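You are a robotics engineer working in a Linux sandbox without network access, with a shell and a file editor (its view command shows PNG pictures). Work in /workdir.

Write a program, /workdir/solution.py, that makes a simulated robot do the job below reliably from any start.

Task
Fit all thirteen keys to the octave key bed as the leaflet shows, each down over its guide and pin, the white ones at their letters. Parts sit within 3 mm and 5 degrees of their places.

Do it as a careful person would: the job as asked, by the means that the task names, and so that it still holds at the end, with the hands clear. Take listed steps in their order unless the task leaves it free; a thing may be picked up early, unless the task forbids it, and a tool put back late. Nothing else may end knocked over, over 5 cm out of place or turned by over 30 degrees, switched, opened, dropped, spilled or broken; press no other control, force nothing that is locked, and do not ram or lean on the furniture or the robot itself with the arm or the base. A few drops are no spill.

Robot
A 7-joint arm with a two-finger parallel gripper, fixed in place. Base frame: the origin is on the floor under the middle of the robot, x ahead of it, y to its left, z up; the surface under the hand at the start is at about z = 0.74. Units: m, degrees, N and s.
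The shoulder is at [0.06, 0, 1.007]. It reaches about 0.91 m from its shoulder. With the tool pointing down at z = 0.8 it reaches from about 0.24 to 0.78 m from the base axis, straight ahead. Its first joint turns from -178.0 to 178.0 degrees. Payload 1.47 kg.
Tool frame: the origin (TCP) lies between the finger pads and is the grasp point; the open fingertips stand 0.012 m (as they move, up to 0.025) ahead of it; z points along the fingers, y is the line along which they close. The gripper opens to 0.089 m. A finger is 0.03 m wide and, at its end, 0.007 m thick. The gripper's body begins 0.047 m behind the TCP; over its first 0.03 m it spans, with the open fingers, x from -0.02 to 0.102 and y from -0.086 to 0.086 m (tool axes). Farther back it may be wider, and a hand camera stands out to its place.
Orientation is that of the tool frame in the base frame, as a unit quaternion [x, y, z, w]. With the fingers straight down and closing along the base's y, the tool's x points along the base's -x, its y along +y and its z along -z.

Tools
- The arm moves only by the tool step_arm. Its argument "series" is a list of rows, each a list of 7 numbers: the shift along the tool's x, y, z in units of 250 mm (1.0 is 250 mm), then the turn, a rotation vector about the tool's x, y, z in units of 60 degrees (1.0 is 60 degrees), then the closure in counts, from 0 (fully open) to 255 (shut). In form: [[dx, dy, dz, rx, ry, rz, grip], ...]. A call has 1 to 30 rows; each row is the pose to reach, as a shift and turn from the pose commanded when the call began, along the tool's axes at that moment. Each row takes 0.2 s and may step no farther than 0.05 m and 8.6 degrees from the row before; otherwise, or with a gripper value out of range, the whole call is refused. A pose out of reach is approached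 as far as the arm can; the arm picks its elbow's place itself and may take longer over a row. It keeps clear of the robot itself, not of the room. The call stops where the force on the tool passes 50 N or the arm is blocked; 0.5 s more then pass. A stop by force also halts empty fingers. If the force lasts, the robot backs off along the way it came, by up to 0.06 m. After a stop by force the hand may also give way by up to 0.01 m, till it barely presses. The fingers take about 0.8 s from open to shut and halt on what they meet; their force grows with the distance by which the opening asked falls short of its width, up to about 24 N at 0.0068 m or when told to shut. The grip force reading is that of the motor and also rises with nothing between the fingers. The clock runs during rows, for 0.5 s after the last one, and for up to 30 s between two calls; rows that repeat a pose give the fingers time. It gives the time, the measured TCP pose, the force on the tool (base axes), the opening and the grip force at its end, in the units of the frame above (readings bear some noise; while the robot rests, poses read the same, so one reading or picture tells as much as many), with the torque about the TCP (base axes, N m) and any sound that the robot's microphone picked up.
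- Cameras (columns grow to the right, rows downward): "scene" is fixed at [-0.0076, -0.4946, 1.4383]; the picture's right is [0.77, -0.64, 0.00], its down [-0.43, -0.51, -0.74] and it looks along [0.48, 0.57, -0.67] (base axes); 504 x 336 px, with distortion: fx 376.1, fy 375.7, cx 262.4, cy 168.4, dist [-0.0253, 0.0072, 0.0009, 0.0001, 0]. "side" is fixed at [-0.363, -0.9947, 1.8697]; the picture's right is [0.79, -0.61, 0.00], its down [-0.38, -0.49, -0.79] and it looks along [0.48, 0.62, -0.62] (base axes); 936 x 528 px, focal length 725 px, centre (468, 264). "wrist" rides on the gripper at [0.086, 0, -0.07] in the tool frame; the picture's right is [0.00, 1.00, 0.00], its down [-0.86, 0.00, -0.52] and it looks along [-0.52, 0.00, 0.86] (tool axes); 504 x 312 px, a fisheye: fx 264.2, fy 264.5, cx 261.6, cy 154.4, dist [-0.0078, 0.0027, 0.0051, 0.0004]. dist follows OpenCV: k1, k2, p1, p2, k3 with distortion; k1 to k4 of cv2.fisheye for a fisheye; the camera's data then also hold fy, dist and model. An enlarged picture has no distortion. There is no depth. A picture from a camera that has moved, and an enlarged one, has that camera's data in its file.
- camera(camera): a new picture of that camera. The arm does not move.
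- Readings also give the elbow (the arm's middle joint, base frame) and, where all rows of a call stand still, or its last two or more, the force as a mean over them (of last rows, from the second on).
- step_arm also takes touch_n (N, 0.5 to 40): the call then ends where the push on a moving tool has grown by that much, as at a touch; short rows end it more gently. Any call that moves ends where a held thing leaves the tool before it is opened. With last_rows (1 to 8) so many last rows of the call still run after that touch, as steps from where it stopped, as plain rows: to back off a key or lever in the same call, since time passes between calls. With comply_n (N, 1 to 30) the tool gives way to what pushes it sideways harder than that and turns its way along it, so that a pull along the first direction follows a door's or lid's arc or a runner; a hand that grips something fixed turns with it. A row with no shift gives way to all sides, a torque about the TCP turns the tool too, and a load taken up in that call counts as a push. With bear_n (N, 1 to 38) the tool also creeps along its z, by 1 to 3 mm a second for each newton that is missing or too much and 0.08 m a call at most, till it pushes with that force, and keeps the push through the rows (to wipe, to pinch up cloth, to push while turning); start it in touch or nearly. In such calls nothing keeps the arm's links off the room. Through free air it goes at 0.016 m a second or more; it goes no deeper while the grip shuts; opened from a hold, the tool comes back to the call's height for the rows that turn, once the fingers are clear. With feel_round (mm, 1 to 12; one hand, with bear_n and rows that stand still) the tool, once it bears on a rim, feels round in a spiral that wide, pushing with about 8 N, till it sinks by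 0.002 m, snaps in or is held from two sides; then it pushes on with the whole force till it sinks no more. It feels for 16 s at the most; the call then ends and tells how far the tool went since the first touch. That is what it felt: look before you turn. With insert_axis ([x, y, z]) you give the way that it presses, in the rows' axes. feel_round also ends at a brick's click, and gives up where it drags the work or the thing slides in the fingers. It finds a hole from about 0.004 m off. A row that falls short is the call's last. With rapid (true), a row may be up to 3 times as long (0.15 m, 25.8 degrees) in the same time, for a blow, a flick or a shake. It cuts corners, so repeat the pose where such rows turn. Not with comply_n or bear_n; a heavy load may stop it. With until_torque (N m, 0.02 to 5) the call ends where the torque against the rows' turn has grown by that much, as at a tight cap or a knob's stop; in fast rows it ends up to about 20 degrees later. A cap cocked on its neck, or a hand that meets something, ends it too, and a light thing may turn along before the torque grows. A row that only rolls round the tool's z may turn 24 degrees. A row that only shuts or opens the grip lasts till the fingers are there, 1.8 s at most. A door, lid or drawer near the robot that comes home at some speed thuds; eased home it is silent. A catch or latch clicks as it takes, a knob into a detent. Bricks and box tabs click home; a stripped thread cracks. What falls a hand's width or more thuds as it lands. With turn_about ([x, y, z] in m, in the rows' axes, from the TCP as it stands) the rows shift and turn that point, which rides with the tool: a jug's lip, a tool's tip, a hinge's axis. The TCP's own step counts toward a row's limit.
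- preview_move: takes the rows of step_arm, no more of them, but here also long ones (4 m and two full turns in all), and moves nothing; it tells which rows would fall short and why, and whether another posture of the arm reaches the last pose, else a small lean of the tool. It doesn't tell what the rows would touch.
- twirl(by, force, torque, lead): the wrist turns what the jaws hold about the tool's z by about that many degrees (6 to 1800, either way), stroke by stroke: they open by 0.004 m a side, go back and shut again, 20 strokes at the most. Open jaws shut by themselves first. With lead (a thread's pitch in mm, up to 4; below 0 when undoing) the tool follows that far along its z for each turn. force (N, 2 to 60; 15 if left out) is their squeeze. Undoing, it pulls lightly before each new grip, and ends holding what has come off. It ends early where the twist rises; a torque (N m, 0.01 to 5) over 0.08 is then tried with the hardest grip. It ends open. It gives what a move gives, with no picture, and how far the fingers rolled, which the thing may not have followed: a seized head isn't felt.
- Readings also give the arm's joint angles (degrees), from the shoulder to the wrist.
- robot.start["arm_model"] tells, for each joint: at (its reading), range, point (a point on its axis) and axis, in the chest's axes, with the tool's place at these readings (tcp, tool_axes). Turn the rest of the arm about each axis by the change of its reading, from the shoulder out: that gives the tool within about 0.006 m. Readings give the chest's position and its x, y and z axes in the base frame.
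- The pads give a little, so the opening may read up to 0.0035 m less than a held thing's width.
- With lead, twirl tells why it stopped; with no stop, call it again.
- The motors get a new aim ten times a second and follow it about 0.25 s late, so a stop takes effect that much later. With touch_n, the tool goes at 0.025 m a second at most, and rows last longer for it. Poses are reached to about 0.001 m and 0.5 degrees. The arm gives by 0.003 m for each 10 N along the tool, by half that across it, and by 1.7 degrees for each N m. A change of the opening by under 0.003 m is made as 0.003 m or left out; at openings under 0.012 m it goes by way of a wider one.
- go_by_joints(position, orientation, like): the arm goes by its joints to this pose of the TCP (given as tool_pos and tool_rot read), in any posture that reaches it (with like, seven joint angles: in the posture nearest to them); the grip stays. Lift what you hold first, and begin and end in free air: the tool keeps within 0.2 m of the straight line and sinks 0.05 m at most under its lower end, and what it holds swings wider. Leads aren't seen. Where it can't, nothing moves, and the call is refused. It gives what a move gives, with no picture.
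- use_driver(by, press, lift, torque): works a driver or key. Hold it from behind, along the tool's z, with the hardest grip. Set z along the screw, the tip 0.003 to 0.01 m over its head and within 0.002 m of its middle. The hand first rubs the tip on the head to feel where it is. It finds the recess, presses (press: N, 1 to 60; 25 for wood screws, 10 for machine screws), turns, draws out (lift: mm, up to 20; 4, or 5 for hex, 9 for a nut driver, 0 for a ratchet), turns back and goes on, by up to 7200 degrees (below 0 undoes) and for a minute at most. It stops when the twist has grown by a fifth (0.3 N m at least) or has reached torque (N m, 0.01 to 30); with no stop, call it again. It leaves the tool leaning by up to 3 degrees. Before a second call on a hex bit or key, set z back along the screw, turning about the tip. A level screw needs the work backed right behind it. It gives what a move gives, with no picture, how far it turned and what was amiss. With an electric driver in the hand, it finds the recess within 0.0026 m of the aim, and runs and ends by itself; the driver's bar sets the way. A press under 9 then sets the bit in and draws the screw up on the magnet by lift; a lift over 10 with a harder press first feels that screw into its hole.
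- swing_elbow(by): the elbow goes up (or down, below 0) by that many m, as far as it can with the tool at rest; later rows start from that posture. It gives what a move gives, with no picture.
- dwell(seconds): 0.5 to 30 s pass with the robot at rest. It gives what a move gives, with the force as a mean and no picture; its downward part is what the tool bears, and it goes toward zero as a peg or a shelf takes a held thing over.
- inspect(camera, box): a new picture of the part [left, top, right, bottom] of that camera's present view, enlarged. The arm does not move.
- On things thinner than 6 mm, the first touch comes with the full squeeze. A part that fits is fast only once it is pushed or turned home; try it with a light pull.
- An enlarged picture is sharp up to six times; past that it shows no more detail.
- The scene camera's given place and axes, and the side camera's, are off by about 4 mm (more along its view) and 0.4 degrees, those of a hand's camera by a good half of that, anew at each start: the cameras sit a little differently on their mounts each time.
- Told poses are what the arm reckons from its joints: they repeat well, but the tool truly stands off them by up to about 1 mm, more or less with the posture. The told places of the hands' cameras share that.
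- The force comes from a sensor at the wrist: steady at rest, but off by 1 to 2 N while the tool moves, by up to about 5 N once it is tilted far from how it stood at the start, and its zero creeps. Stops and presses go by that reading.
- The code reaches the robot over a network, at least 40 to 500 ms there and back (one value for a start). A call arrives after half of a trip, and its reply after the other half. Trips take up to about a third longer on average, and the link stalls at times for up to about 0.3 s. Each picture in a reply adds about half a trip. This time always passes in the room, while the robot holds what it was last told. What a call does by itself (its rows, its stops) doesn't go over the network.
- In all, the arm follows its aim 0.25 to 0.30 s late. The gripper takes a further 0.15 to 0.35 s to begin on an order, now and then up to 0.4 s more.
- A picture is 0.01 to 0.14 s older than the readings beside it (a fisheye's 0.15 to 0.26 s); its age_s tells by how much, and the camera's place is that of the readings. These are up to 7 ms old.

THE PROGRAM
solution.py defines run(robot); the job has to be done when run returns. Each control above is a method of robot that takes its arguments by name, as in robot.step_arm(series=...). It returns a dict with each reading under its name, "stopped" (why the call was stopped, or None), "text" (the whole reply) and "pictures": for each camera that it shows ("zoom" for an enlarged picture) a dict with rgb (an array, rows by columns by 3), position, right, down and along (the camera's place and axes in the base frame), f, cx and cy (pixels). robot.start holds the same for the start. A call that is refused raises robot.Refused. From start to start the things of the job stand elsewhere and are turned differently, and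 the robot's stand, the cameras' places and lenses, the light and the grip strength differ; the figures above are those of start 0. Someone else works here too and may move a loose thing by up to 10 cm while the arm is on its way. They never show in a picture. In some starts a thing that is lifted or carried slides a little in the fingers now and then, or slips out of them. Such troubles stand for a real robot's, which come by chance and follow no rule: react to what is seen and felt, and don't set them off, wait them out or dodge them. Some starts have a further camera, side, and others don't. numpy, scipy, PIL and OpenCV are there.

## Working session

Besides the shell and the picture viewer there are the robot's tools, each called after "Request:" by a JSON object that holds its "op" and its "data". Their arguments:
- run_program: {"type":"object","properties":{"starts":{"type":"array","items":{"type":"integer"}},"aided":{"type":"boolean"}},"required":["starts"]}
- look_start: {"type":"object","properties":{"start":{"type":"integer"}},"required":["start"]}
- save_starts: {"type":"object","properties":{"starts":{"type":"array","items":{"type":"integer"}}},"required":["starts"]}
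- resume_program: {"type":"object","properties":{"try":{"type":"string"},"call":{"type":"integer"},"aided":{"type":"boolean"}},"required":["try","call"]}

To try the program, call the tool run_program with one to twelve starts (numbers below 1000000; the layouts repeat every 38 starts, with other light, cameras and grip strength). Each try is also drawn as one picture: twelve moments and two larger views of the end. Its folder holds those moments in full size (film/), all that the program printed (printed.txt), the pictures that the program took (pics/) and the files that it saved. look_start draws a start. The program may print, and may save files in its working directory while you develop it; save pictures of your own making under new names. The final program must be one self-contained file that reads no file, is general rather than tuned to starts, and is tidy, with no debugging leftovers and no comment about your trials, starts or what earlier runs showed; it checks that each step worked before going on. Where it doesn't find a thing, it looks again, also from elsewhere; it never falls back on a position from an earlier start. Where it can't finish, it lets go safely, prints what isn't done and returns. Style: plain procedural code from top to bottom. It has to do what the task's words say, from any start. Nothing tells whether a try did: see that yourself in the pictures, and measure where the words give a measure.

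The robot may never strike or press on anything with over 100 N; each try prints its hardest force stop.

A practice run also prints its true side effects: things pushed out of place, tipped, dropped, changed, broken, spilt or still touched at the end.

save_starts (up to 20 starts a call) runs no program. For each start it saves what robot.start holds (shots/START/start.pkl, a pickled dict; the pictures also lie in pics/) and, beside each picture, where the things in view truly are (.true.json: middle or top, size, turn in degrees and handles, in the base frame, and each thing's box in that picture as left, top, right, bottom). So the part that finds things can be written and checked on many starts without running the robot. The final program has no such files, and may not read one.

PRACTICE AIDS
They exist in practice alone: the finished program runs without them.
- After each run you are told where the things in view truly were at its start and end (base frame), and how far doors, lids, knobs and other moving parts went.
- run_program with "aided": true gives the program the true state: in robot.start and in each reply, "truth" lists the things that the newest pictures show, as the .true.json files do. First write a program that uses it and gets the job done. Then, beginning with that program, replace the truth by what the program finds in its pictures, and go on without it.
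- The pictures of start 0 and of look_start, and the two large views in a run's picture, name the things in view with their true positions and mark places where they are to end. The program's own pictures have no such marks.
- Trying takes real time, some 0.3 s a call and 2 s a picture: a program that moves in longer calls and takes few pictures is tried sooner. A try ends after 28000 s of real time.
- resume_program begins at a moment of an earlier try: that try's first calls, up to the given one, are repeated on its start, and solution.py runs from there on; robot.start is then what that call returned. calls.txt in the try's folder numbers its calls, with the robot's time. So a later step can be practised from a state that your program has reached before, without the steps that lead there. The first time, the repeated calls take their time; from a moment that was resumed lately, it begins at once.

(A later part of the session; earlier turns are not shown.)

```bash
cd /workdir && cat src/p1_models.py src/p2_vision.py
```

```text
"""Fit thirteen keys to the octave key bed, in the order of its leaflet.

Lengths are in mm and angles in degrees; poses are 4 x 4 matrices. Bed and key frames have
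x to the player's right, y from the front to the pins and z up from the underside.
"""
import functools
import itertools

import cv2
import numpy as np
from numpy.linalg import inv, norm
from scipy.optimize import least_squares
from scipy.spatial import ConvexHull
from scipy.spatial.transform import Rotation

# ---------------------------------------------------------------- measures

PITCH = 165 / 7
WHITE_X = [(i - 3.5) * PITCH for i in range(8)]
SHARP_X = [-73.07, -44.79, -3.37, 23.57, 50.51]
WHITE_NAMES = ["low C", "D", "E", "F", "G", "A", "B", "high C"]
SHARP_NAMES = ["C sharp", "D sharp", "F sharp", "G sharp", "A sharp"]
TAILS = [(-11.3, 2.7), (-7.3, 7.3), (-2.7, 11.3), (-11.3, 1.65),
         (-8.4, 5.0), (-5.0, 8.4), (-1.65, 11.3), (-11.3, 11.3)]
DOT_COLOURS = [(.78, .16, .16), (.93, .50, .16), (.93, .80, .20), (.18, .58, .25),
               (.13, .62, .64), (.16, .28, .75), (.46, .20, .64), (.78, .16, .16)]
KEY_HEIGHT, SHARP_HEIGHT = 19.6, 31.0
FELT_Z, GUIDE_Z, PIN_Z, PIN_Y = 19.8, 34.3, 44.5, 52.03
CARRY_Z = 88.0
LEAFLET_LEAN = 62.0

SHOULDER = np.array([60.0, 0.0, 1007.0])
ARM_SPAN, UPPER_ARM, WRIST_BACK, WRIST_SIDE = 649.0, 298.0, 246.8, 76.0
FULL_OPENING = 88.8

world = {}


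class Trouble(Exception):
    """A step that did not work."""


# ---------------------------------------------------------------- poses and solids

def shift(x=0.0, y=0.0, z=0.0):
    pose = np.eye(4)
    pose[:3, 3] = x, y, z
    return pose


def twist(six):
    pose = shift(*six[:3])
    pose[:3, :3] = Rotation.from_rotvec(six[3:], degrees=True).as_matrix()
    return pose


def untwist(pose):
    return np.r_[pose[:3, 3], Rotation.from_matrix(pose[:3, :3]).as_rotvec(degrees=True)]


def turn(axis, angle):
    first, second = {"x": (1, 2), "y": (2, 0), "z": (0, 1)}[axis]
    pose = np.eye(4)
    pose[first, first] = pose[second, second] = np.cos(np.radians(angle))
    pose[second, first] = np.sin(np.radians(angle))
    pose[first, second] = -pose[second, first]
    return pose


def apply(pose, points):
    return np.asarray(points, float) @ pose[:3, :3].T + pose[:3, 3]


def heading(vector):
    return np.degrees(np.arctan2(vector[1], vector[0]))


def wrap(angle):
    return (angle + 180) % 360 - 180


def on_table(x, y, yaw):
    return shift(x, y, world["table"]) @ turn("z", yaw)


def grid(*axes):
    return np.stack(np.meshgrid(*axes, indexing="ij"), -1).reshape(-1, len(axes)).astype(float)


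def spread(limit, step):
    count = int(round(limit / step))
    return np.arange(-count, count + 1) * step


def box(x0, x1, y0, y1, z0, z1):
    """A convex solid is six planes (a, b, c, d), with a x + b y + c z + d below 0 inside."""
    return np.array([[-1, 0, 0, x0], [1, 0, 0, -x1], [0, -1, 0, y0],
                     [0, 1, 0, -y1], [0, 0, -1, z0], [0, 0, 1, -z1]], float)


def plane(normal, point):
    normal = np.array(normal) / norm(normal)
    return np.r_[normal, -normal @ point]


def placed_at(pose, solids):
    return np.reshape(solids, (-1, 6, 4)) @ inv(pose)


def joined(groups):
    return np.concatenate([np.zeros((0, 6, 4))] + list(groups))


def gap(points, solids):
    """For each point, a lower bound of its distance from the solids."""
    if not len(solids):
        return np.full(len(points), 1e3)
    planes = solids.transpose(1, 0, 2).reshape(-1, 4)
    heights = planes[:, :3] @ points.T + planes[:, 3:]
    return heights.reshape(6, len(solids), -1).max(0).min(0)


def blocked(points, eye, solids, skin=0.2):
    """For each point, whether the line from it to the eye passes through a solid."""
    if not len(solids):
        return np.zeros(len(points), bool)
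    planes = solids.transpose(1, 0, 2).reshape(-1, 4)
    here = (planes[:, :3] @ points.T + planes[:, 3:] + skin).reshape(6, len(solids), -1)
    there = (planes[:, :3] @ eye + planes[:, 3] + skin).reshape(6, len(solids), 1)
    cross = here / (here - there + 1e-9)
    enter = np.where(here > 0, np.where(there > 0, 2.0, cross), 0.0).max(0)
    leave = np.where(there > 0, np.where(here > 0, -1.0, cross), 1.0).min(0)
    return (enter < leave).any(0)


def shell(x0, x1, y0, y1, z0, z1, step):
    """Points on the faces of a box."""
    limits = np.array([[x0, x1], [y0, y1], [z0, z1]], float)
    points = grid(*[np.linspace(a, b, int(np.ceil(abs(b - a) / step)) + 1) for a, b in limits])
    return points[(np.isclose(points, limits[:, 0]) | np.isclose(points, limits[:, 1])).any(1)]


# ---------------------------------------------------------------- models of the things

def segment(start, end):
    """Edge samples are rows of a point and the edge's direction there."""
    start, end = np.array(start, float), np.array(end, float)
    length = norm(end - start)
    if length < 2:
        return np.zeros((0, 6))
    count = int(np.ceil(1.6 * np.sqrt(length)))
    margin = min(0.3, 1.6 / length)
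    points = start + np.linspace(margin, 1 - margin, count)[:, None] * (end - start)
    return np.c_[points, np.tile((end - start) / length, (count, 1))]


def outline(corners, z):
    return np.vstack([segment((*a, z), (*b, z)) for a, b in zip(corners, corners[1:] + corners[:1])])


def rectangle(x0, x1, y0, y1, z):
    return outline([(x0, y0), (x1, y0), (x1, y1), (x0, y1)], z)


def ring(x, y, z, radius, count):
    angles = np.arange(count) * 2 * np.pi / count
    cos, sin = np.cos(angles), np.sin(angles)
    return np.c_[x + radius * cos, y + radius * sin, z + 0 * cos, -sin, cos, 0 * cos]


def white_model(index):
    left, right = TAILS[index]
    top, hole = KEY_HEIGHT, ((left + right) / 2, 66.05)
    corners = [(-11.3, -75), (11.3, -75), (11.3, -27), (right, -27),
               (right, 75), (left, 75), (left, -27), (-11.3, -27)]
    posts = [(-11.3, -75), (11.3, -75), (left, 75), (right, 75)]
    posts += [(x, -27) for x, tail in ((-11.3, left), (11.3, right)) if x != tail]
    edges = [outline(corners, 0), outline(corners, top), ring(0, -62.1, top, 6.95, 20),
             ring(*hole, top, 2.45, 10), ring(*hole, 0, 2.45, 10), rectangle(-9.3, 9.3, -73, -29, 0)]
    edges += [segment((*p, 0), (*p, top)) for p in posts]
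    return {"name": WHITE_NAMES[index], "white": index, "edges": np.vstack(edges), "outer_only": None,
            "solids": np.array([box(-11.3, 11.3, -75, -27, 0, top), box(left, right, -30, 75, 0, top)]),
            "skin": np.vstack([shell(-11.3, 11.3, -75, -27, 0, top, 12), shell(left, right, -27, 75, 0, top, 12)]),
            "corners": grid((-11.3, 11.3), (-75, 75), (0, top)), "core": grid(hole[:1], range(-55, 70, 10), (top / 2,)),
            "rails": grid(sorted({-11.3, left, right, 11.3}), (0, top)), "rim": ring(*hole, top, 2.45, 40),
            "hole": np.r_[hole, 0], "pocket": np.array([0, -67.7, 0]), "half_length": 75.0}


def sharp_model():
    low, top = KEY_HEIGHT, SHARP_HEIGHT
    inner = [ring(0, 41.4, low, 2.78, 14), ring(0, 41.4, 0, 2.78, 14),
             rectangle(-5.55, 5.55, 33.1, 50.25, low), rectangle(-4.4, 4.4, -45.3, 32.9, top)]
    outer = [rectangle(-5.7, 5.7, -50.35, 50.35, 0), segment((-5.7, -50.35, low), (5.7, -50.35, low))]
    for side in (-1, 1):
        x = 5.7 * side
        outer += [segment((x, -50.4, low), (x, 33, low))[::2], segment((x, 33, low), (4.5 * side, 33, top))[::2],
                  segment((x, -50.35, 0), (x, -50.35, low))[::2], segment((x, 50.35, 0), (x, 50.35, low))[::2],
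                  segment((x, -50.35, low), (4.5 * side, -45.3, top))[::2]]
    inner, outer = np.vstack(inner), np.vstack(outer)
    crown = box(0, 0, 0, 33, low - 0.6, top)
    crown[:3] = (plane((-11.4, 0, 1.15), (-5.75, 0, low)), plane((11.4, 0, 1.15), (5.75, 0, low)),
                 plane((0, -11.4, 5.1), (0, -50.4, low)))
    return {"name": "sharp", "white": None, "edges": np.vstack([inner, outer]),
            "outer_only": np.r_[np.zeros(len(inner), bool), np.ones(len(outer), bool)],
            "solids": np.array([box(-5.75, 5.75, -50.4, 50.4, 0, low), crown]),
            "skin": shell(-5.75, 5.75, -50.4, 50.4, 0, top, 12),
            "corners": grid((-5.75, 5.75), (-50.4, 50.4), (0, top)), "core": grid((0,), spread(30, 10), (8, 22)),
            "rails": np.vstack([grid((-5.7, 5.7), (0, low)), grid((-4.4, 4.4), (top,))]),
            "rim": ring(0, 41.4, low, 2.78, 40),
            "hole": np.array([0, 41.4, 0]), "pocket": np.array([0, -43.2, 0]), "half_length": 50.4}


def bed_model():
    edges = [rectangle(-94.8, 94.8, 68.5, 110, 42)]
    solids = [box(-109.6, 109.6, -111.5, 110, 0, FELT_Z), box(-96.5, 96.5, -111.5, -91.4, 0, 24),
              box(-94.8, 94.8, 68.5, 110, 0, 42)]
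    edges += [segment((-94, y, 24), (94, y, 24)) for y in (-111.5, -91.4)]
    for x0, x1 in ((-109.6, -96.6), (96.6, 109.6)):
        edges.append(rectangle(x0, x1, -112.2, 110.3, 28.4))
        solids.append(box(x0, x1, -112.2, 110.3, 0, 28.4))
    for x in WHITE_X:
        edges += [ring(x - 5.03, -101.75, 24.05, 4.08, 12),
                  rectangle(x - 8.3, x + 8.3, -85.75, -77.6, GUIDE_Z)[::2]]
        solids.append(box(x - 8.3, x + 8.3, -85.75, -77.6, 0, GUIDE_Z))
    for x in SHARP_X:
        edges.append(rectangle(x - 2.85, x + 2.85, -36.6, -28.6, GUIDE_Z)[::2])
        solids.append(box(x - 2.85, x + 2.85, -36.6, -28.6, 0, GUIDE_Z))
    edges += [ring(29.93 + 6 * i, 77.16 + 6 * j, 42.05, 1.55, 4) for i in range(0, 10, 3) for j in range(0, 5, 2)]
    return {"edges": np.vstack(edges), "outer_only": None, "solids": np.array(solids),
            "pins": box(-89, 85, PIN_Y - 2, PIN_Y + 2, 0, PIN_Z),
            "corners": grid((-110, 110), (-112, 112), (20, 42))}


def leaflet_model():
    """The leaflet's frame lies in the middle of its foot line, with y towards its back."""
    board = turn("x", LEAFLET_LEAN)
    edges = np.vstack([rectangle(-210, 210, 3, 300, 0), rectangle(107, 196, 18, 112, 0),
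                       segment((-203, 142, 0), (203, 142, 0))]
                      + [segment((u, 10, 0), (u, 270, 0)) for u in (-101.5, 0, 101.5)])
    wedge = box(-210, 210, 0, 195, 0, 266)
    wedge[2] = plane(board[:3, 2], (0, 0, 0))
    cells = grid((-146, -47, 53, 152), (66, 198), (0,))
    dark = grid((-22, 22), (-14, 14), (0,))
    light = np.array([(-42, 26, 0), (42, -24, 0), (-5, 43, 0), (28, 36, 0), (-28, -36, 0), (10, -44, 0)])
    return {"edges": np.c_[apply(board, edges[:, :3]), edges[:, 3:] @ board[:3, :3].T],
            "outer_only": None, "solids": wedge[None],
            "spots": apply(board, (cells[:, None] + np.vstack([dark, light])).reshape(-1, 3))}


def in_frame_of(frame, model):
    """The same key, described in a frame that is turned against its own."""
    edges = np.c_[model["edges"][:, :3] @ frame[:3, :3], model["edges"][:, 3:] @ frame[:3, :3]]
    return model | {"edges": edges, "solids": placed_at(inv(frame), model["solids"])}


WHITES = [white_model(i) for i in range(8)]
SHARP, BED, LEAFLET = sharp_model(), bed_model(), leaflet_model()
SEATS = [{"name": name, "model": SHARP, "pose": shift(x, PIN_Y - SHARP["hole"][1], FELT_Z)}
         for name, x in zip(SHARP_NAMES, SHARP_X)]
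SEATS += [{"name": model["name"], "model": model, "pose": shift(x, PIN_Y - model["hole"][1], FELT_Z)}
          for model, x in zip(WHITES, WHITE_X)]


UPRIGHT, ON_END = 0, 1
RESTS = [np.eye(4), turn("x", 90), turn("y", -90), turn("y", 180), turn("y", 90)]


def resting(model, rest):
    """A key's pose on a level plane through the origin: upright, on its head end, or with another face up."""
    return shift(z=-apply(RESTS[rest], model["corners"])[:, 2].min()) @ RESTS[rest]


def is_upright(pose):
    return pose[2, 2] > 0.997 and abs(pose[2, 3] - world["table"]) < 4


def tip_depth(opening):
    """How far the fingertips stand ahead of the TCP."""
    return float(np.interp(opening, (0, 12, 23, 30, 37, 54, 72, 89), (24.5, 25.2, 25.3, 25.1, 24.5, 22.2, 18.2, 12.3)))


def finger_boxes(opening):
    tip, inner = tip_depth(opening), opening / 2
    half = [(-16, 16, inner, inner + 7, tip - 12, tip), (-16, 16, inner, inner + 13, tip - 38, tip - 11),
            (-14, 14, inner, inner + 20, tip - 54, tip - 36), (-8, 8, inner, inner + 36, tip - 64, tip - 46),
            (-8, 8, inner, inner + 49 - opening / 13, tip - 92, tip - 58)]
    return half + [(x0, x1, -y1, -y0, z0, z1) for x0, x1, y0, y1, z0, z1 in half]


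BODY_POINTS = np.vstack([shell(*limits, 18) for limits in (
    (-27, 27, -52, 52, -90, -42), (-37, 37, -52, 52, -180, -90), (-58, -33, -18, 18, -124, -82),
    (76, 110, -17, 17, -100, -64), (36, 84, -12, 12, -130, -92), (-38, 38, -38, 38, -290, -180))])


@functools.lru_cache(maxsize=None)
def hand_points_at(opening):
    fingers = [shell(*limits, 5 if limits[5] > -5 else 12) for limits in finger_boxes(opening)]
    return np.vstack(fingers + [BODY_POINTS])


def hand_points(opening):
    return hand_points_at(round(2 * opening) / 2)


def on_known_table(points, margin=0.0):
    """Whether the points lie among the places where things have been seen on the table."""
    ground = np.array(world["ground"] + list(apply(world["bed"], BED["corners"])[:, :2]))
    sides = ConvexHull(ground).equations
    return (points[:, :2] @ sides[:, :2].T + sides[:, 2]).max(1) < margin


def things(without=None, thin=False):
    """The solids on the table, but for one thing; with thin, the row of pins counts as one."""
    groups = [placed_at(key["pose"], key["model"]["solids"]) for key in world["loose"] if key is not without]
    if world["bed"] is not None:
        groups += [placed_at(world["bed"] @ seat["pose"], seat["model"]["solids"])
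                   for seat in world["fitted"] if seat is not without]
        if without is not BED:
            groups.append(placed_at(world["bed"], BED["solids"]))
        if thin:
            groups.append(placed_at(world["bed"], BED["pins"]))
    if world["leaflet"] is not None and without is not LEAFLET:
        groups.append(placed_at(world["leaflet"], LEAFLET["solids"]))
    return joined(groups)


# ---------------------------------------------------------------- pictures

def told_pose(picture):
    left, _, right = np.linalg.svd(np.array([picture["right"], picture["down"], picture["along"]]).T)
    pose = shift(*np.array(picture["position"]) * 1000)
    pose[:3, :3] = left @ right
    return pose


def make_view(picture, on_hand=True):
    """A picture with its camera's pose and the parts of the hand that stand in its way."""
    view = {"lens": picture, "rgb": np.asarray(picture["rgb"], np.float32), "told": told_pose(picture)}
    view["camera"], view["hand"], view["held"], view["slopes"] = view["told"], joined([]), joined([]), {}
    view["log"] = np.log(view["rgb"] + 15)
    view["smooth"] = np.sqrt(cv2.GaussianBlur(view["rgb"], (0, 0), 0.6) + 25)
    if on_hand:
        view["camera"] = view["told"] @ world["eye"]
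        view["tool"] = view["told"] @ inv(world["mount"])
        view["hand"] = finger_solids(view["tool"], opening_now())
< truncated lines 346-613 >
..., support, count = refine(view, LEAFLET, trial, (5, 5, 0.5, 0.1, 0.1, 1), joined([]))
            log("leaflet fit", panel, support, count, untwist(inv(pose) @ trial))  #DBG
            votes += (support - 0.4) * count
            if support > 0.5 and count > 90:
                fitted = trial
        fits.append((votes, fitted))
    return max(fits, key=lambda fit: fit[0])[1]


def find_wall(views):
    """The wall along the table's left side, where the wood's warm colour ends, as a solid, or None."""
    frame = table_frame()
    along, offsets = np.arange(-150, 260, 8), np.arange(100, 640, 2)
    best = (0.0, None)
    for angle in spread(21, 0.75):
        line = frame @ turn("z", angle)
        points = apply(line, grid(offsets, along, (0,))[:, [1, 0, 2]])
        total, count = np.zeros(len(offsets)), np.zeros(len(offsets))
        for view in views:
            spots = pixels(view, points).reshape(len(offsets), len(along), 2)
            colour, seen = sample(view["log"], spots), in_frame(view["lens"], spots)
            warmth = cv2.blur(colour[..., 0] - colour[..., 2], (1, 3))
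            drop = np.minimum(rolled(warmth, -2, 0), rolled(warmth, -12, 0)) - np.maximum(
                rolled(warmth, 2, 0), rolled(warmth, 25, 0))
            seen &= rolled(seen, -12, 0) & rolled(seen, 25, 0)
            total += (np.tanh(drop / 0.4) * seen).sum(1)
            count += seen.sum(1)
        score = (total / np.maximum(count, len(along)))[12:-25]
        if score.max() > best[0]:
            best = score.max(), line @ shift(0, offsets[12 + np.argmax(score)])
    log("wall score", best[0])  #DBG
    return placed_at(best[1], box(-2000, 2000, 0, 500, -800, 2000)) if best[0] > 0.2 else None


# ---------------------------------------------------------------- finding keys

def bar_guesses(view):
    """Long light and dark bars on the table: (is light, x, y, heading of the bar)."""
    camera = view["camera"]
    height = camera[2, 3] - world["table"]
    lens = view["lens"]
    ray = camera[:3, :3] @ ((lens["rgb"].shape[1] / 2 - lens["cx"]) / lens["f"],
                            (lens["rgb"].shape[0] / 2 - lens["cy"]) / lens["f"], 1)
    centre = camera[:3, 3] - ray * height / min(ray[2], -0.3)
    image, valid, points = top_view(view, centre, min(0.95 * height, 420), 18, 2)
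    found = []
    dull = cv2.GaussianBlur(image[..., 2] - image[..., 0], (0, 0), 1) - 0.6 * image[..., 0]
    for light, channel, third in ((True, image[..., 2], 21), (False, dull, 13)):
        channel = np.where(valid, channel, np.median(channel[valid])).astype(np.float32)
        scores = []
        for angle in range(0, 180, 4):
            strip = cv2.blur(rotated(channel, -angle), (3, third))
            flanks = [np.min([rolled(strip, 0, s * k) for k in (7, 9, 11)], 0) for s in (-1, 1)]
            ridge = strip - np.maximum(*flanks)
            parts = [rolled(ridge, k * third, 0) for k in (-1, 0, 1)]
            ends = strip - np.maximum(rolled(strip, 2 * third + 6, 0), rolled(strip, -2 * third - 6, 0))
            scores.append(rotated(np.min(parts, 0) + 0.2 * np.mean(parts, 0) + 0.2 * np.clip(ends, -1, 1), angle))
        score, angles = np.max(scores, 0) * valid, np.argmax(scores, 0) * 4
        for _ in range(14):
            at = np.unravel_index(np.argmax(score), score.shape)
            if score[at] < 0.22:
                break
            found.append((light, *points[at][:2], angles[at]))
            local = apply(inv(on_table(*points[at][:2], angles[at])), points)
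            score[(abs(local[..., 0]) < 3.2 * third) & (abs(local[..., 1]) < 15)] = 0
    return found


def dot_colour(view, pose):
    """The colour of a white key's dot, relative to the white beside it."""
    dot = colours(view, apply(pose, grid((-3, 0, 3), (-65, -62, -59), (KEY_HEIGHT,))))
    white = colours(view, apply(pose, grid((-8.3, 8.3), (-71.5, -69.5, -54, -52), (KEY_HEIGHT,))))
    return np.median(dot, 0) / np.maximum(np.median(white, 0), 1)


def dot_misfits(view, pose):
    colour = dot_colour(view, pose)
    units = np.array(DOT_COLOURS) / norm(DOT_COLOURS, axis=1, keepdims=True)
    return norm(units - colour / (norm(colour) + 1e-9), axis=1)


def looks_right(view, model, pose):
    """Whether the colours at a fitted key are those of that key."""
    if model is SHARP:
        inside = colours(view, apply(pose, grid((0,), spread(36, 6), (15,))))
        around = colours(view, apply(pose, np.vstack([grid((-24, 24), spread(36, 9), (15,)),
                                                      grid((0,), (-70, 70), (15,))])))
        (red, _, blue), (wood_red, _, wood_blue) = np.median(inside, 0) + 5, np.median(around, 0) + 5
        return red < 0.85 * wood_red or (red < 1.25 * wood_red and red / blue < 0.8 * wood_red / wood_blue)
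    misfits, head = dot_misfits(view, pose), apply(pose, grid((-6, 6), (-68, -56), (KEY_HEIGHT,)))
    hidden = blocked(head, view["camera"][:3, 3], view["hand"]) | ~in_frame(view["lens"], pixels(view, head))
    return hidden.any() or misfits[model["white"]] < min(misfits.min() + 1e-6, 0.25)


def hole_seen(view, model, pose):
    """The share of the rim of the key's pin hole that the picture bears out; a half where it is hidden."""
    rim = model | {"edges": model["rim"], "outer_only": None}
    _, support, count = refine(view, rim, pose, (0.3, 0.5, 0.01, 0.01, 0.01, 0.01), joined([]), (1.5, 1.25))
    return support if count else 0.5


def fit_key(view, model, pose, within, solids, both_ends=True):
    """Fit a key that stands on the table near that pose: (pose, score)."""
    if within > 4:
        pose, _ = search(view, model, pose, level_twists(min(within, 9), within, 5, 1.8, 60), 1.8, solids)
    pose, _ = search(view, model, pose, level_twists(2.4, 2.4, 1.8, 0.6, 60), 0.6, solids)
    pose, support, count = refine(view, model, pose, ON_TABLE, solids, (2, 1.5, 1.25))
    ends = apply(pose, [(0, s * model["half_length"], 15) for s in (-1, 1)])
    whole = in_frame(view["lens"], pixels(view, ends)).all() and not blocked(
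        ends, view["camera"][:3, 3], view["hand"]).any()
    return pose, support * (whole or not both_ends) * looks_right(view, model, pose)


def lies_free(model, pose, solids, give):
    skin, core = apply(pose, model["skin"]), apply(pose, model["core"])
    return min(gap(skin, solids).min(), gap(core, solids).min() - 4, skin[:, 2].min() - world["table"]) > -give


def keys_in(view):
    """The keys that stand upright on the table in this picture, and the bars that are no such keys."""
    fixed = joined([placed_at(world[name], model["solids"])
                    for name, model in (("bed", BED), ("leaflet", LEAFLET)) if world[name] is not None])
    found, odd = [], []
    for light, x, y, angle in bar_guesses(view):
        middle = np.array([[x, y, world["table"] + 18]])
        if gap(middle, fixed)[0] < 2 or blocked(middle, view["camera"][:3, 3], fixed)[0]:
            continue
        fits = []
        for yaw in (angle - 90, angle + 90):
            pose, models = on_table(x, y, yaw), [SHARP]
            if light:
                rough = [search(view, WHITES[i], pose @ shift(-WHITES[i]["hole"][0]),
                                level_twists(4, 16, 4, 2, 60), 2, fixed) for i in (0, 1, 2, 7)]
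                pose = max(rough, key=lambda fit: fit[1])[0]
                misfits = dot_misfits(view, pose)
                models = [model for model, misfit in zip(WHITES, misfits) if misfit < min(misfits.min() + 0.04, 0.3)]
            fits += [(model, *fit_key(view, model, pose, 5 if light else 22, fixed)) for model in models]
        log("bar", light, x, y, angle, [(f[0]["name"], round(f[2], 2)) for f in fits], level=2)  #DBG
        model, pose, score = max(fits, key=lambda fit: fit[2], default=(None, None, 0))
        if score > 0.6 and lies_free(model, pose, fixed, 1.5):
            found.append({"model": model, "pose": pose, "score": score})
        else:
            odd.append((light, middle[0]))
    return found, odd


# ---------------------------------------------------------------- finding a key that has fallen

def faces_hit(eye, rays, solids):
    """For each ray from the eye, the number of the face of the solids that it meets first, or -1."""
    planes = solids.transpose(1, 0, 2)
    rates = planes[..., :3] @ rays.T + 1e-12
    depths = -(planes[..., :3] @ eye + planes[..., 3])[..., None] / rates
    entries = np.where(rates < 0, depths, 0.0)
    hits = np.where(entries.max(0) < np.where(rates > 0, depths, np.inf).min(0), entries.max(0), np.inf)
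    first = hits.argmin(0), np.arange(len(rays))
    return np.where(np.isfinite(hits[first]), 6 * first[0] + entries.argmax(0)[first], -1)


def straight_edges(view, solids):
    """The long edges in an enlarged picture that no known thing explains, each as the rays to its two ends."""
    lens, ends = view["lens"], np.zeros((0, 2, 2))
    for channel in (0, 2):
        image = np.uint8(np.clip(88 * (view["log"][..., channel] - 2.7), 0, 255))
        lines = cv2.createLineSegmentDetector(cv2.LSD_REFINE_STD, 0.6, 0.7, 1.5).detect(image)[0]
        if lines is not None:
            ends = np.concatenate([ends, lines.reshape(-1, 2, 2)])
    ends = ends[norm(ends[:, 0] - ends[:, 1], axis=1) > lens["f"] / 17]
    flat = (ends - (lens["cx"], lens["cy"])) / lens["f"]
    rays = np.concatenate([flat, np.ones((len(flat), 2, 1))], -1) @ view["camera"][:3, :3].T
    normals = np.cross(rays[:, :1], rays[:, 1:])
    middles = rays[:, :1] + np.linspace(0.1, 0.9, 7)[:, None] * (rays[:, 1:] - rays[:, :1])
    sides = [faces_hit(view["camera"][:3, 3], (middles + aside * normals / norm(normals, axis=-1, keepdims=True))
                       .reshape(-1, 3), joined([solids, view["hand"]])) for aside in (-0.005, 0.005)]
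    return rays[(sides[0] != sides[1]).reshape(-1, 7).mean(1) < 0.7]


def cut_rays(view, rays, other_view, other_rays):
    """Where the rays of each edge meet the plane through each edge of another picture, and that plane's normal."""
    eye, normals = view["camera"][:3, 3], np.cross(other_rays[:, 0], other_rays[:, 1])
    normals /= norm(normals, axis=1, keepdims=True)
    depth = (normals @ (other_view["camera"][:3, 3] - eye))[:, None] / (
        np.einsum("aek,bk->abe", rays, normals) + 1e-9)
    return eye + depth[..., None] * rays[:, None], normals


def lines_in_the_air(views, solids):
    """Straight edges that the pictures agree on and that belong to no known thing, the plainest first."""
    edges = [(view, straight_edges(view, solids)) for view in views]
    lines = [view["camera"][:3, 3] + rays * (world["table"] + height - view["camera"][2, 3]) / rays[..., 2:]
             for view, rays in edges for height in (12, 20, 31)]
    for first, second in itertools.combinations(edges, 2):
        (ends, normals), (other_ends, other_normals) = cut_rays(*first, *second), cut_rays(*second, *first)
        way = ends[:, :, 1] - ends[:, :, 0]
        shares = np.einsum("abek,abk->abe", other_ends.swapaxes(0, 1) - ends[:, :, :1], way) / (
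            (way * way).sum(-1, keepdims=True) + 1e-9)
        ends = ends[:, :, :1] + np.clip(np.sort(shares), 0, 1)[..., None] * way[:, :, None]
        lines.append(ends[abs(other_normals @ normals.T) < 0.975])
    lines = np.concatenate([np.zeros((0, 2, 3))] + lines)
    lengths, heights = norm(lines[:, 1] - lines[:, 0], axis=1), lines[..., 2] - world["table"]
    lines = lines[(lengths > 18) & (lengths < 155) & (heights.min(1) > 0) & (heights.mean(1) > 6) & (heights.max(1) < 160)]
    if not len(lines):
        return []
    points = lines[:, :1] + np.linspace(0.05, 0.95, 12)[:, None] * (lines[:, 1:] - lines[:, :1])
    gaps = gap(points.reshape(-1, 3), solids).reshape(len(lines), -1)
    strengths = []
    for view in views:
        spots = pixels(view, points)
        normal = (spots[:, -1:] - spots[:, :1])[..., ::-1] * (-1, 1)
        strengths.append(edge_strength(view, spots, normal / (norm(normal, axis=-1, keepdims=True) + 1e-9), 1.0).mean(1))
    scores = np.sort(strengths, 0)[:-1].mean(0) ** 2 * norm(lines[:, 1] - lines[:, 0], axis=1) ** 0.5
    scores *= (gaps.min(1) > -1.5) & (np.median(gaps, 1) > 1.5)
    chosen = []
    while scores.max() > 0.15 and len(chosen) < 8:
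        start, end = lines[np.argmax(scores)]
        chosen.append((start, end))
        log("line", scores.max(), start, end, level=3)  #DBG
        scores[norm(np.cross(lines - start, (end - start) / norm(end - start)), axis=-1).max(1) < 4] = 0
    return chosen


def poses_along(views, model, start, end, solids):
    """Scored poses of a key, at every roll and either way round, that have one of their long edges on this line."""
    way = end - start
    line = (shift(*(start + end) / 2) @ turn("z", heading(way) - 90)
            @ turn("x", np.degrees(np.arcsin(way[2] / norm(way)))))
    middle = model["corners"].mean(0)
    twists = np.array([(-x, y, middle[2] - z, 0, 0, 0) for x, z in model["rails"] for y in spread(12, 2)])
    for flip, roll, along in itertools.product((0, 180), range(0, 360, 15),
                                               spread(model["half_length"] - norm(way) / 2, 24)):
        pose = line @ turn("z", flip) @ turn("y", roll) @ shift(*(0, along, 0) - middle)
        pose, score = search(views, model, pose, twists, 1.5, joined([]))
        if lies_free(model, pose, solids, 6):
            yield score, pose


def find_fallen(views, model, hunches=()):
    """The best fit of a key that may lie in any way and on anything: (score, pose)."""
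    solids, middle = things(), shift(*model["corners"].mean(0))
    guesses, fits = list(hunches), []
    for start, end in lines_in_the_air(views, solids):
        scored = sorted(poses_along(views, model, start, end, solids), key=lambda guess: -guess[0])
        guesses += [pose for _, pose in scored[:4]]

    def settle(pose):
        for twists in (grid(spread(2, 1), spread(8, 1), spread(2, 1), (0,), spread(9, 3), (0,)),
                       grid(spread(2, 1), (0,), spread(2, 1), spread(3, 1), (0,), spread(3, 1))):
            pose, _ = search(views, model, pose, twists, 1.0, solids)
        pose, _, _ = refine(views, model, pose, (4, 4, 4, 3, 8, 3), solids, (6, 5, 4, 3))
        each = [refine(view, model, pose, (0.7, 0.7, 0.7, 0.2, 0.2, 0.2), solids)[1:] for view in views]
        support = sum(share * count for share, count in each) / max(sum(count for _, count in each), 55 * len(views))
        fits.append((support * lies_free(model, pose, solids, 4), pose))

    for pose in guesses:
        settle(pose)
    if fits:
        best = max(fits, key=lambda fit: fit[0])[1]
        for flip, roll in itertools.product((0, 180), (0, 90, 180, 270)):
            settle(best @ middle @ turn("z", flip) @ turn("y", roll) @ inv(middle))
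    log("fallen", len(guesses), sorted([round(fit[0], 2) for fit in fits])[::-1][:12], "turned", [round(fit[0], 2) for fit in fits[-8:]])  #DBG
    return max(fits, key=lambda fit: fit[0], default=(0.0, None))
```

```bash
cd /workdir && sed -n 1,290p src/p2_vision.py
```

```text
# ---------------------------------------------------------------- pictures

def told_pose(picture):
    left, _, right = np.linalg.svd(np.array([picture["right"], picture["down"], picture["along"]]).T)
    pose = shift(*np.array(picture["position"]) * 1000)
    pose[:3, :3] = left @ right
    return pose


def make_view(picture, on_hand=True):
    """A picture with its camera's pose and the parts of the hand that stand in its way."""
    view = {"lens": picture, "rgb": np.asarray(picture["rgb"], np.float32), "told": told_pose(picture)}
    view["camera"], view["hand"], view["held"], view["slopes"] = view["told"], joined([]), joined([]), {}
    view["log"] = np.log(view["rgb"] + 15)
    view["smooth"] = np.sqrt(cv2.GaussianBlur(view["rgb"], (0, 0), 0.6) + 25)
    if on_hand:
        view["camera"] = view["told"] @ world["eye"]
        view["tool"] = view["told"] @ inv(world["mount"])
        view["hand"] = finger_solids(view["tool"], opening_now())
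        if world["held"]:
            view["held"] = placed_at(view["tool"] @ world["held"]["pose"], world["held"]["model"]["solids"])
    return view


def finger_solids(tool, opening):
    return placed_at(tool, [box(*limits) - [0, 0, 0, 1.2] for limits in finger_boxes(opening)])


def opening_now():
    return world["reading"]["opening"] * 1000


def project(lens, points):
    """Pixels of points given in the camera's frame."""
    x, y, z = points[..., 0], points[..., 1], points[..., 2]
    k = lens.get("dist")
    if lens.get("model") == "fisheye":
        off = np.hypot(x, y) + 1e-9
        angle = np.arctan2(off, z)
        square = angle * angle
        scale = angle * (1 + square * (k[0] + square * (k[1] + square * (k[2] + square * k[3])))) / off
        x, y = x * scale, y * scale
    else:
        x, y = x / np.maximum(z, 1), y / np.maximum(z, 1)
        if k is not None:
            square = np.minimum(x * x + y * y, 2)
            scale = 1 + square * (k[0] + square * (k[1] + square * k[4]))
            x, y = (x * scale + 2 * k[2] * x * y + k[3] * (square + 2 * x * x),
                    y * scale + 2 * k[3] * x * y + k[2] * (square + 2 * y * y))
    return np.stack([lens["f"] * x + lens["cx"], lens.get("fy", lens["f"]) * y + lens["cy"]], -1)


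def pixels(view, points):
    return project(view["lens"], apply(inv(view["camera"]), points))


def in_frame(lens, spots, margin=3):
    rows, columns = np.shape(lens["rgb"])[:2]
    return ((spots > margin) & (spots < (columns - 1 - margin, rows - 1 - margin))).all(-1)


def sample(image, spots, how=cv2.INTER_LINEAR):
    """The image's values at a 2-d array of pixels."""
    spots = spots.astype(np.float32)
    return np.concatenate([cv2.remap(image, part[..., 0], part[..., 1], how, borderMode=cv2.BORDER_REPLICATE)
                           for part in np.array_split(spots, len(spots) // 30000 + 1)])


def colours(view, points):
    return sample(view["rgb"], pixels(view, points)[None])[0]


def top_view(view, centre, half, height, step):
    """The picture laid flat on a level plane: (log colours, where they are valid, the points)."""
    offsets = spread(half, step)
    points = grid(centre[0] + offsets, centre[1] + offsets, (world["table"] + height,))
    spots = pixels(view, points).reshape(len(offsets), len(offsets), 2)
    points = points.reshape(len(offsets), len(offsets), 3)
    coarse = points[::4, ::4]
    hidden = blocked(coarse.reshape(-1, 3), view["camera"][:3, 3], view["hand"], -1).reshape(coarse.shape[:2])
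    hidden = hidden.repeat(4, 0).repeat(4, 1)[:len(offsets), :len(offsets)]
    return sample(view["log"], spots), in_frame(view["lens"], spots, 1) & ~hidden, points


# ---------------------------------------------------------------- fitting a model to edges

def seen_edges(view, model, pose, solids):
    """The model's visible edge samples: points, pixels, unit normals, and pixels per twist of the pose."""
    to_camera = inv(view["camera"]) @ pose
    eye = inv(to_camera)[:3, 3]
    points, along = model["edges"][:, :3], model["edges"][:, 3:]
    keep = in_frame(view["lens"], project(view["lens"], apply(to_camera, points)))
    keep &= ~blocked(points, eye, model["solids"])
    if model["outer_only"] is not None:
        sight = points - eye
        aside = np.cross(sight, along)
        aside *= 0.2 / norm(aside, axis=1, keepdims=True)
        sides = [blocked(points + sight + sign * aside, eye, model["solids"], 0) for sign in (-1, 1)]
        keep &= ~model["outer_only"] | (sides[0] != sides[1])
    keep[keep] = ~blocked(apply(pose, points[keep]), view["camera"][:3, 3], joined([solids, view["hand"]]))
    points, along = points[keep], along[keep]
    spots = project(view["lens"], apply(to_camera, points))
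    per_mm = np.stack([project(view["lens"], apply(to_camera, points + 0.01 * axis)) - spots
                       for axis in np.eye(3)], -1) / 0.01
    tangent = (per_mm @ along[:, :, None])[..., 0]
    normal = tangent[:, ::-1] * (-1, 1) / (norm(tangent, axis=1, keepdims=True) + 1e-9)
    per_degree = np.radians(np.cross(points[:, None], per_mm))
    return points, spots, normal, np.concatenate([per_mm, per_degree], -1)


def pixels_per_mm(motion):
    return np.median(norm(motion[:, :, :3], axis=(1, 2))) / np.sqrt(2)


def slopes(view, blur):
    """The colour structure tensor of the picture, scaled so that a step reads as its height squared."""
    if blur not in view["slopes"]:
        image = cv2.GaussianBlur(view["log"], (0, 0), blur) * (blur + 0.5) * 2.5 / 8
        dx, dy = cv2.Sobel(image, -1, 1, 0), cv2.Sobel(image, -1, 0, 1)
        view["slopes"][blur] = np.stack([(dx * dx).mean(-1), (dx * dy).mean(-1), (dy * dy).mean(-1)], -1)
    return view["slopes"][blur]


def edge_strength(view, spots, normal, blur):
    """From 0 to 1, how plainly the picture has an edge with that normal at each of a 2-d array of pixels."""
    xx, xy, yy = np.moveaxis(sample(slopes(view, blur), spots), -1, 0)
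    nx, ny = np.moveaxis(normal.astype(np.float32), -1, 0)
    across = np.maximum(xx * nx * nx + 2 * xy * nx * ny + yy * ny * ny, 0)
    strength = np.maximum(np.sqrt(across) - np.sqrt(np.maximum(xx + yy - across, 0)), 0)
    return strength / (strength + 0.3)


def as_list(views):
    return views if isinstance(views, list) else [views]


def search(views, model, pose, twists, step, solids):
    """Of the poses pose @ twist, spaced about step mm, the one with most edges under it, and its score."""
    total, count = np.zeros(len(twists)), 0
    for view in as_list(views):
        _, spots, normal, motion = seen_edges(view, model, pose, solids)
        if len(spots) >= 20:
            moved = spots + (twists @ motion.reshape(-1, 6).T).reshape(len(twists), -1, 2)
            blur = max(0.75, round(2 * pixels_per_mm(motion) * step) / 4)
            total, count = total + edge_strength(view, moved, normal, blur).sum(1), count + len(spots)
    best = int(np.argmax(total))
    return (pose @ twist(twists[best]), total[best] / count) if count else (pose, 0.0)


def nearest_edges(view, spots, normal, reach):
    """For each sample, how many pixels along its normal the picture's edge lies, and a weight for it."""
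    steps = spread(reach + 1, 0.25)
    profile = sample(view["smooth"], spots[:, None] + steps[:, None] * normal[:, None], cv2.INTER_CUBIC)
    slope, steps = norm(profile[:, 4:] - profile[:, :-4], axis=-1), steps[2:-2]
    before, here, after = slope[:, :-2], slope[:, 1:-1], slope[:, 2:]
    peaks = here * (here >= before) * (here > after) * np.exp(-0.5 * (steps[1:-1] / reach) ** 2)
    at = np.arange(len(spots)), np.argmax(peaks, 1)
    offset = steps[1:-1][at[1]] + 0.125 * np.clip(
        (before[at] - after[at]) / (before[at] - 2 * here[at] + after[at] - 1e-9), -1, 1)
    return offset, np.clip((here[at] - 0.15) / 0.6, 0, 1) * (peaks[at] > 0)


def edge_misses(view, model, pose, solids, reach):
    """Rows of how far each visible sample lies from an edge, its weight, and its shift per twist of the pose."""
    _, spots, normal, motion = seen_edges(view, model, pose, solids)
    if len(spots) < 20:
        return np.zeros((0, 8))
    unit = max(1.0, 0.38 * pixels_per_mm(motion))
    offset, weight = nearest_edges(view, spots, normal, reach * unit)
    return np.c_[offset / unit, weight, (normal[:, None] @ motion)[:, 0] / unit]


def refine(views, model, pose, freedom, solids, reaches=(3, 2, 1.5, 1.25)):
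    """Draw the pose onto the pictures' edges; freedom is how far each part of its twist may be off.

    Returns the pose, the share of visible samples that lie on an edge, and their number.
    """
    start, stiffness = pose, 1 / np.array(freedom, float) ** 2
    for reach in reaches:
        rows = np.vstack([edge_misses(view, model, pose, solids, reach) for view in as_list(views)])
        if not len(rows):
            return pose, 0.0, 0
        offset, weight, rates = rows[:, 0], rows[:, 1], rows[:, 2:]
        gone, change = untwist(inv(start) @ pose), np.zeros(6)
        for _ in range(4):
            trust = weight / (1 + ((offset - rates @ change) / (0.3 * reach)) ** 2) / 0.6 ** 2
            change = np.linalg.solve(rates.T @ (rates * trust[:, None]) + np.diag(stiffness),
                                     rates.T @ (trust * offset) - stiffness * gone)
        pose = pose @ twist(change)
    support = np.mean((abs(offset - rates @ change) < 0.75) & (weight > 0.15))
    return pose, float(support), len(rows)


def level_twists(across, along, angle, step, radius):
    """Twists in a thing's own x-y plane; one turn step moves a point at that radius by one step."""
    flat = grid(spread(across, step), spread(along, step), spread(angle, np.degrees(step / radius)))
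    return np.c_[flat[:, :2], np.zeros((len(flat), 3)), flat[:, 2]]


ON_TABLE = (10, 10, 0.5, 0.1, 0.1, 5)


# ---------------------------------------------------------------- finding the bed, the leaflet and the wall

def rotated(image, angle):
    middle = (len(image) - 1) / 2
    matrix = cv2.getRotationMatrix2D((middle, middle), float(angle), 1)
    return cv2.warpAffine(image, matrix, image.shape[::-1], borderMode=cv2.BORDER_REPLICATE)


def rolled(image, rows, columns):
    return np.roll(image, (-rows, -columns), (0, 1))


def felt_place(view):
    """The middle of the largest patch of red felt in the picture, or None."""
    image, valid, points = top_view(view, (350, 100), 900, FELT_Z, 4)
    redness = image[..., 0] - image[..., 1] - np.maximum(image[..., 1] - image[..., 2], 0)
    red = cv2.morphologyEx(np.uint8(valid & (redness > 0.42)), cv2.MORPH_OPEN, np.ones((5, 5)))
    count, labels, stats, _ = cv2.connectedComponentsWithStats(red)
    patches = [(stats[i, cv2.CC_STAT_AREA] * 16, points[labels == i].mean(0)) for i in range(1, count)]
    patches = [(area, middle) for area, middle in patches
               if 5000 < area < 45000 and 150 < norm(middle[:2] - SHOULDER[:2]) < 760]
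    return max(patches, key=lambda patch: patch[0])[1] if patches else None


def find_bed(view, near, within):
    """The bed's pose, at any turn and within that distance of a point, or None."""
    steps = level_twists(within, within, 0, 4, 110)
    guesses = [search(view, BED, on_table(*near[:2], angle), steps, 4, joined([])) for angle in range(0, 360, 3)]
    best = max(guesses, key=lambda guess: guess[1])[0]
    fits = [fit_bed(view, best @ turn("z", quarter), 8) for quarter in (0, 90, 180, 270)]
    pose, support = max(fits, key=lambda fit: fit[1])
    log("find bed", [round(f[1], 2) for f in fits])  #DBG
    return pose if support > 0.6 else None


def fit_bed(view, pose, within):
    solids = joined([view["held"]] + [placed_at(pose @ seat["pose"], seat["model"]["solids"])
                                      for seat in world["fitted"]])
    if within > 3:
        pose, _ = search(view, BED, pose, level_twists(within, within, 3, 1.6, 110), 1.6, solids)
    pose, _ = search(view, BED, pose, level_twists(2, 2, 0.8, 0.5, 110), 0.5, solids)
    freedom = (5, 5, world["doubt"], 0.12, 0.12, 2)
    reaches = (4, 3, 2, 1.5, 1.25) if world["doubt"] > 1 else (2, 1.5, 1.25)
    pose, support, count = refine(view, BED, pose, freedom, solids, reaches)
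    return pose, support * (count > 80)


def table_frame():
    """A frame at the bed whose x points across the table, away from the robot."""
    bed = world["bed"]
    yaw = heading(bed[:, 0])
    return on_table(*bed[:2, 3], yaw + 90 * round((heading(bed[:3, 3] - SHOULDER) - yaw) / 90))


def find_leaflet(views):
    """The leaflet's pose, from its two rows of four dark pictures on white, or None."""
    frame = table_frame()
    places = grid(np.arange(110, 420, 10), spread(260, 10), (0,))
    best = (0.0, None)
    for angle in spread(33, 3):
        spots = apply(turn("z", angle - 90), LEAFLET["spots"])
        total, count = np.zeros((len(places), 8)), np.zeros((len(places), 8))
        for view in views:
            at = pixels(view, apply(frame, places[:, None] + spots))
            light = sample(cv2.GaussianBlur(view["log"][..., 1:].mean(-1), (0, 0), 1.2), at).reshape(-1, 8, 10)
            seen = in_frame(view["lens"], at).reshape(-1, 8, 10).all(-1)
            contrast = np.sort(light[..., 4:], -1)[..., 1] - light[..., :4].mean(-1)
            total += seen * np.clip(contrast, -0.3, 0.3)
            count += seen
        score = (total / np.maximum(count, 1)).sum(1)
        if score.max() > best[0]:
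            best = score.max(), frame @ shift(*places[np.argmax(score)]) @ turn("z", angle - 90)
    score, pose = best
    log("leaflet score", score)  #DBG
    if score < 0.8:
        return None
    fits = []
    for panel in (-1, 0, 1):
        fitted, votes = pose @ shift(100 * panel), 0.0
        for view in views:
            trial = fitted
            for within, angle, step in ((20, 6, 4), (6, 2, 1.5)):
                twists = level_twists(within, within, angle, step, 200)
                trial, _ = search(view, LEAFLET, trial, twists, step, joined([]))
            trial, support, count = refine(view, LEAFLET, trial, (5, 5, 0.5, 0.1, 0.1, 1), joined([]))
            log("leaflet fit", panel, support, count, untwist(inv(pose) @ trial))  #DBG
            votes += (support - 0.4) * count
            if support > 0.5 and count > 90:
```

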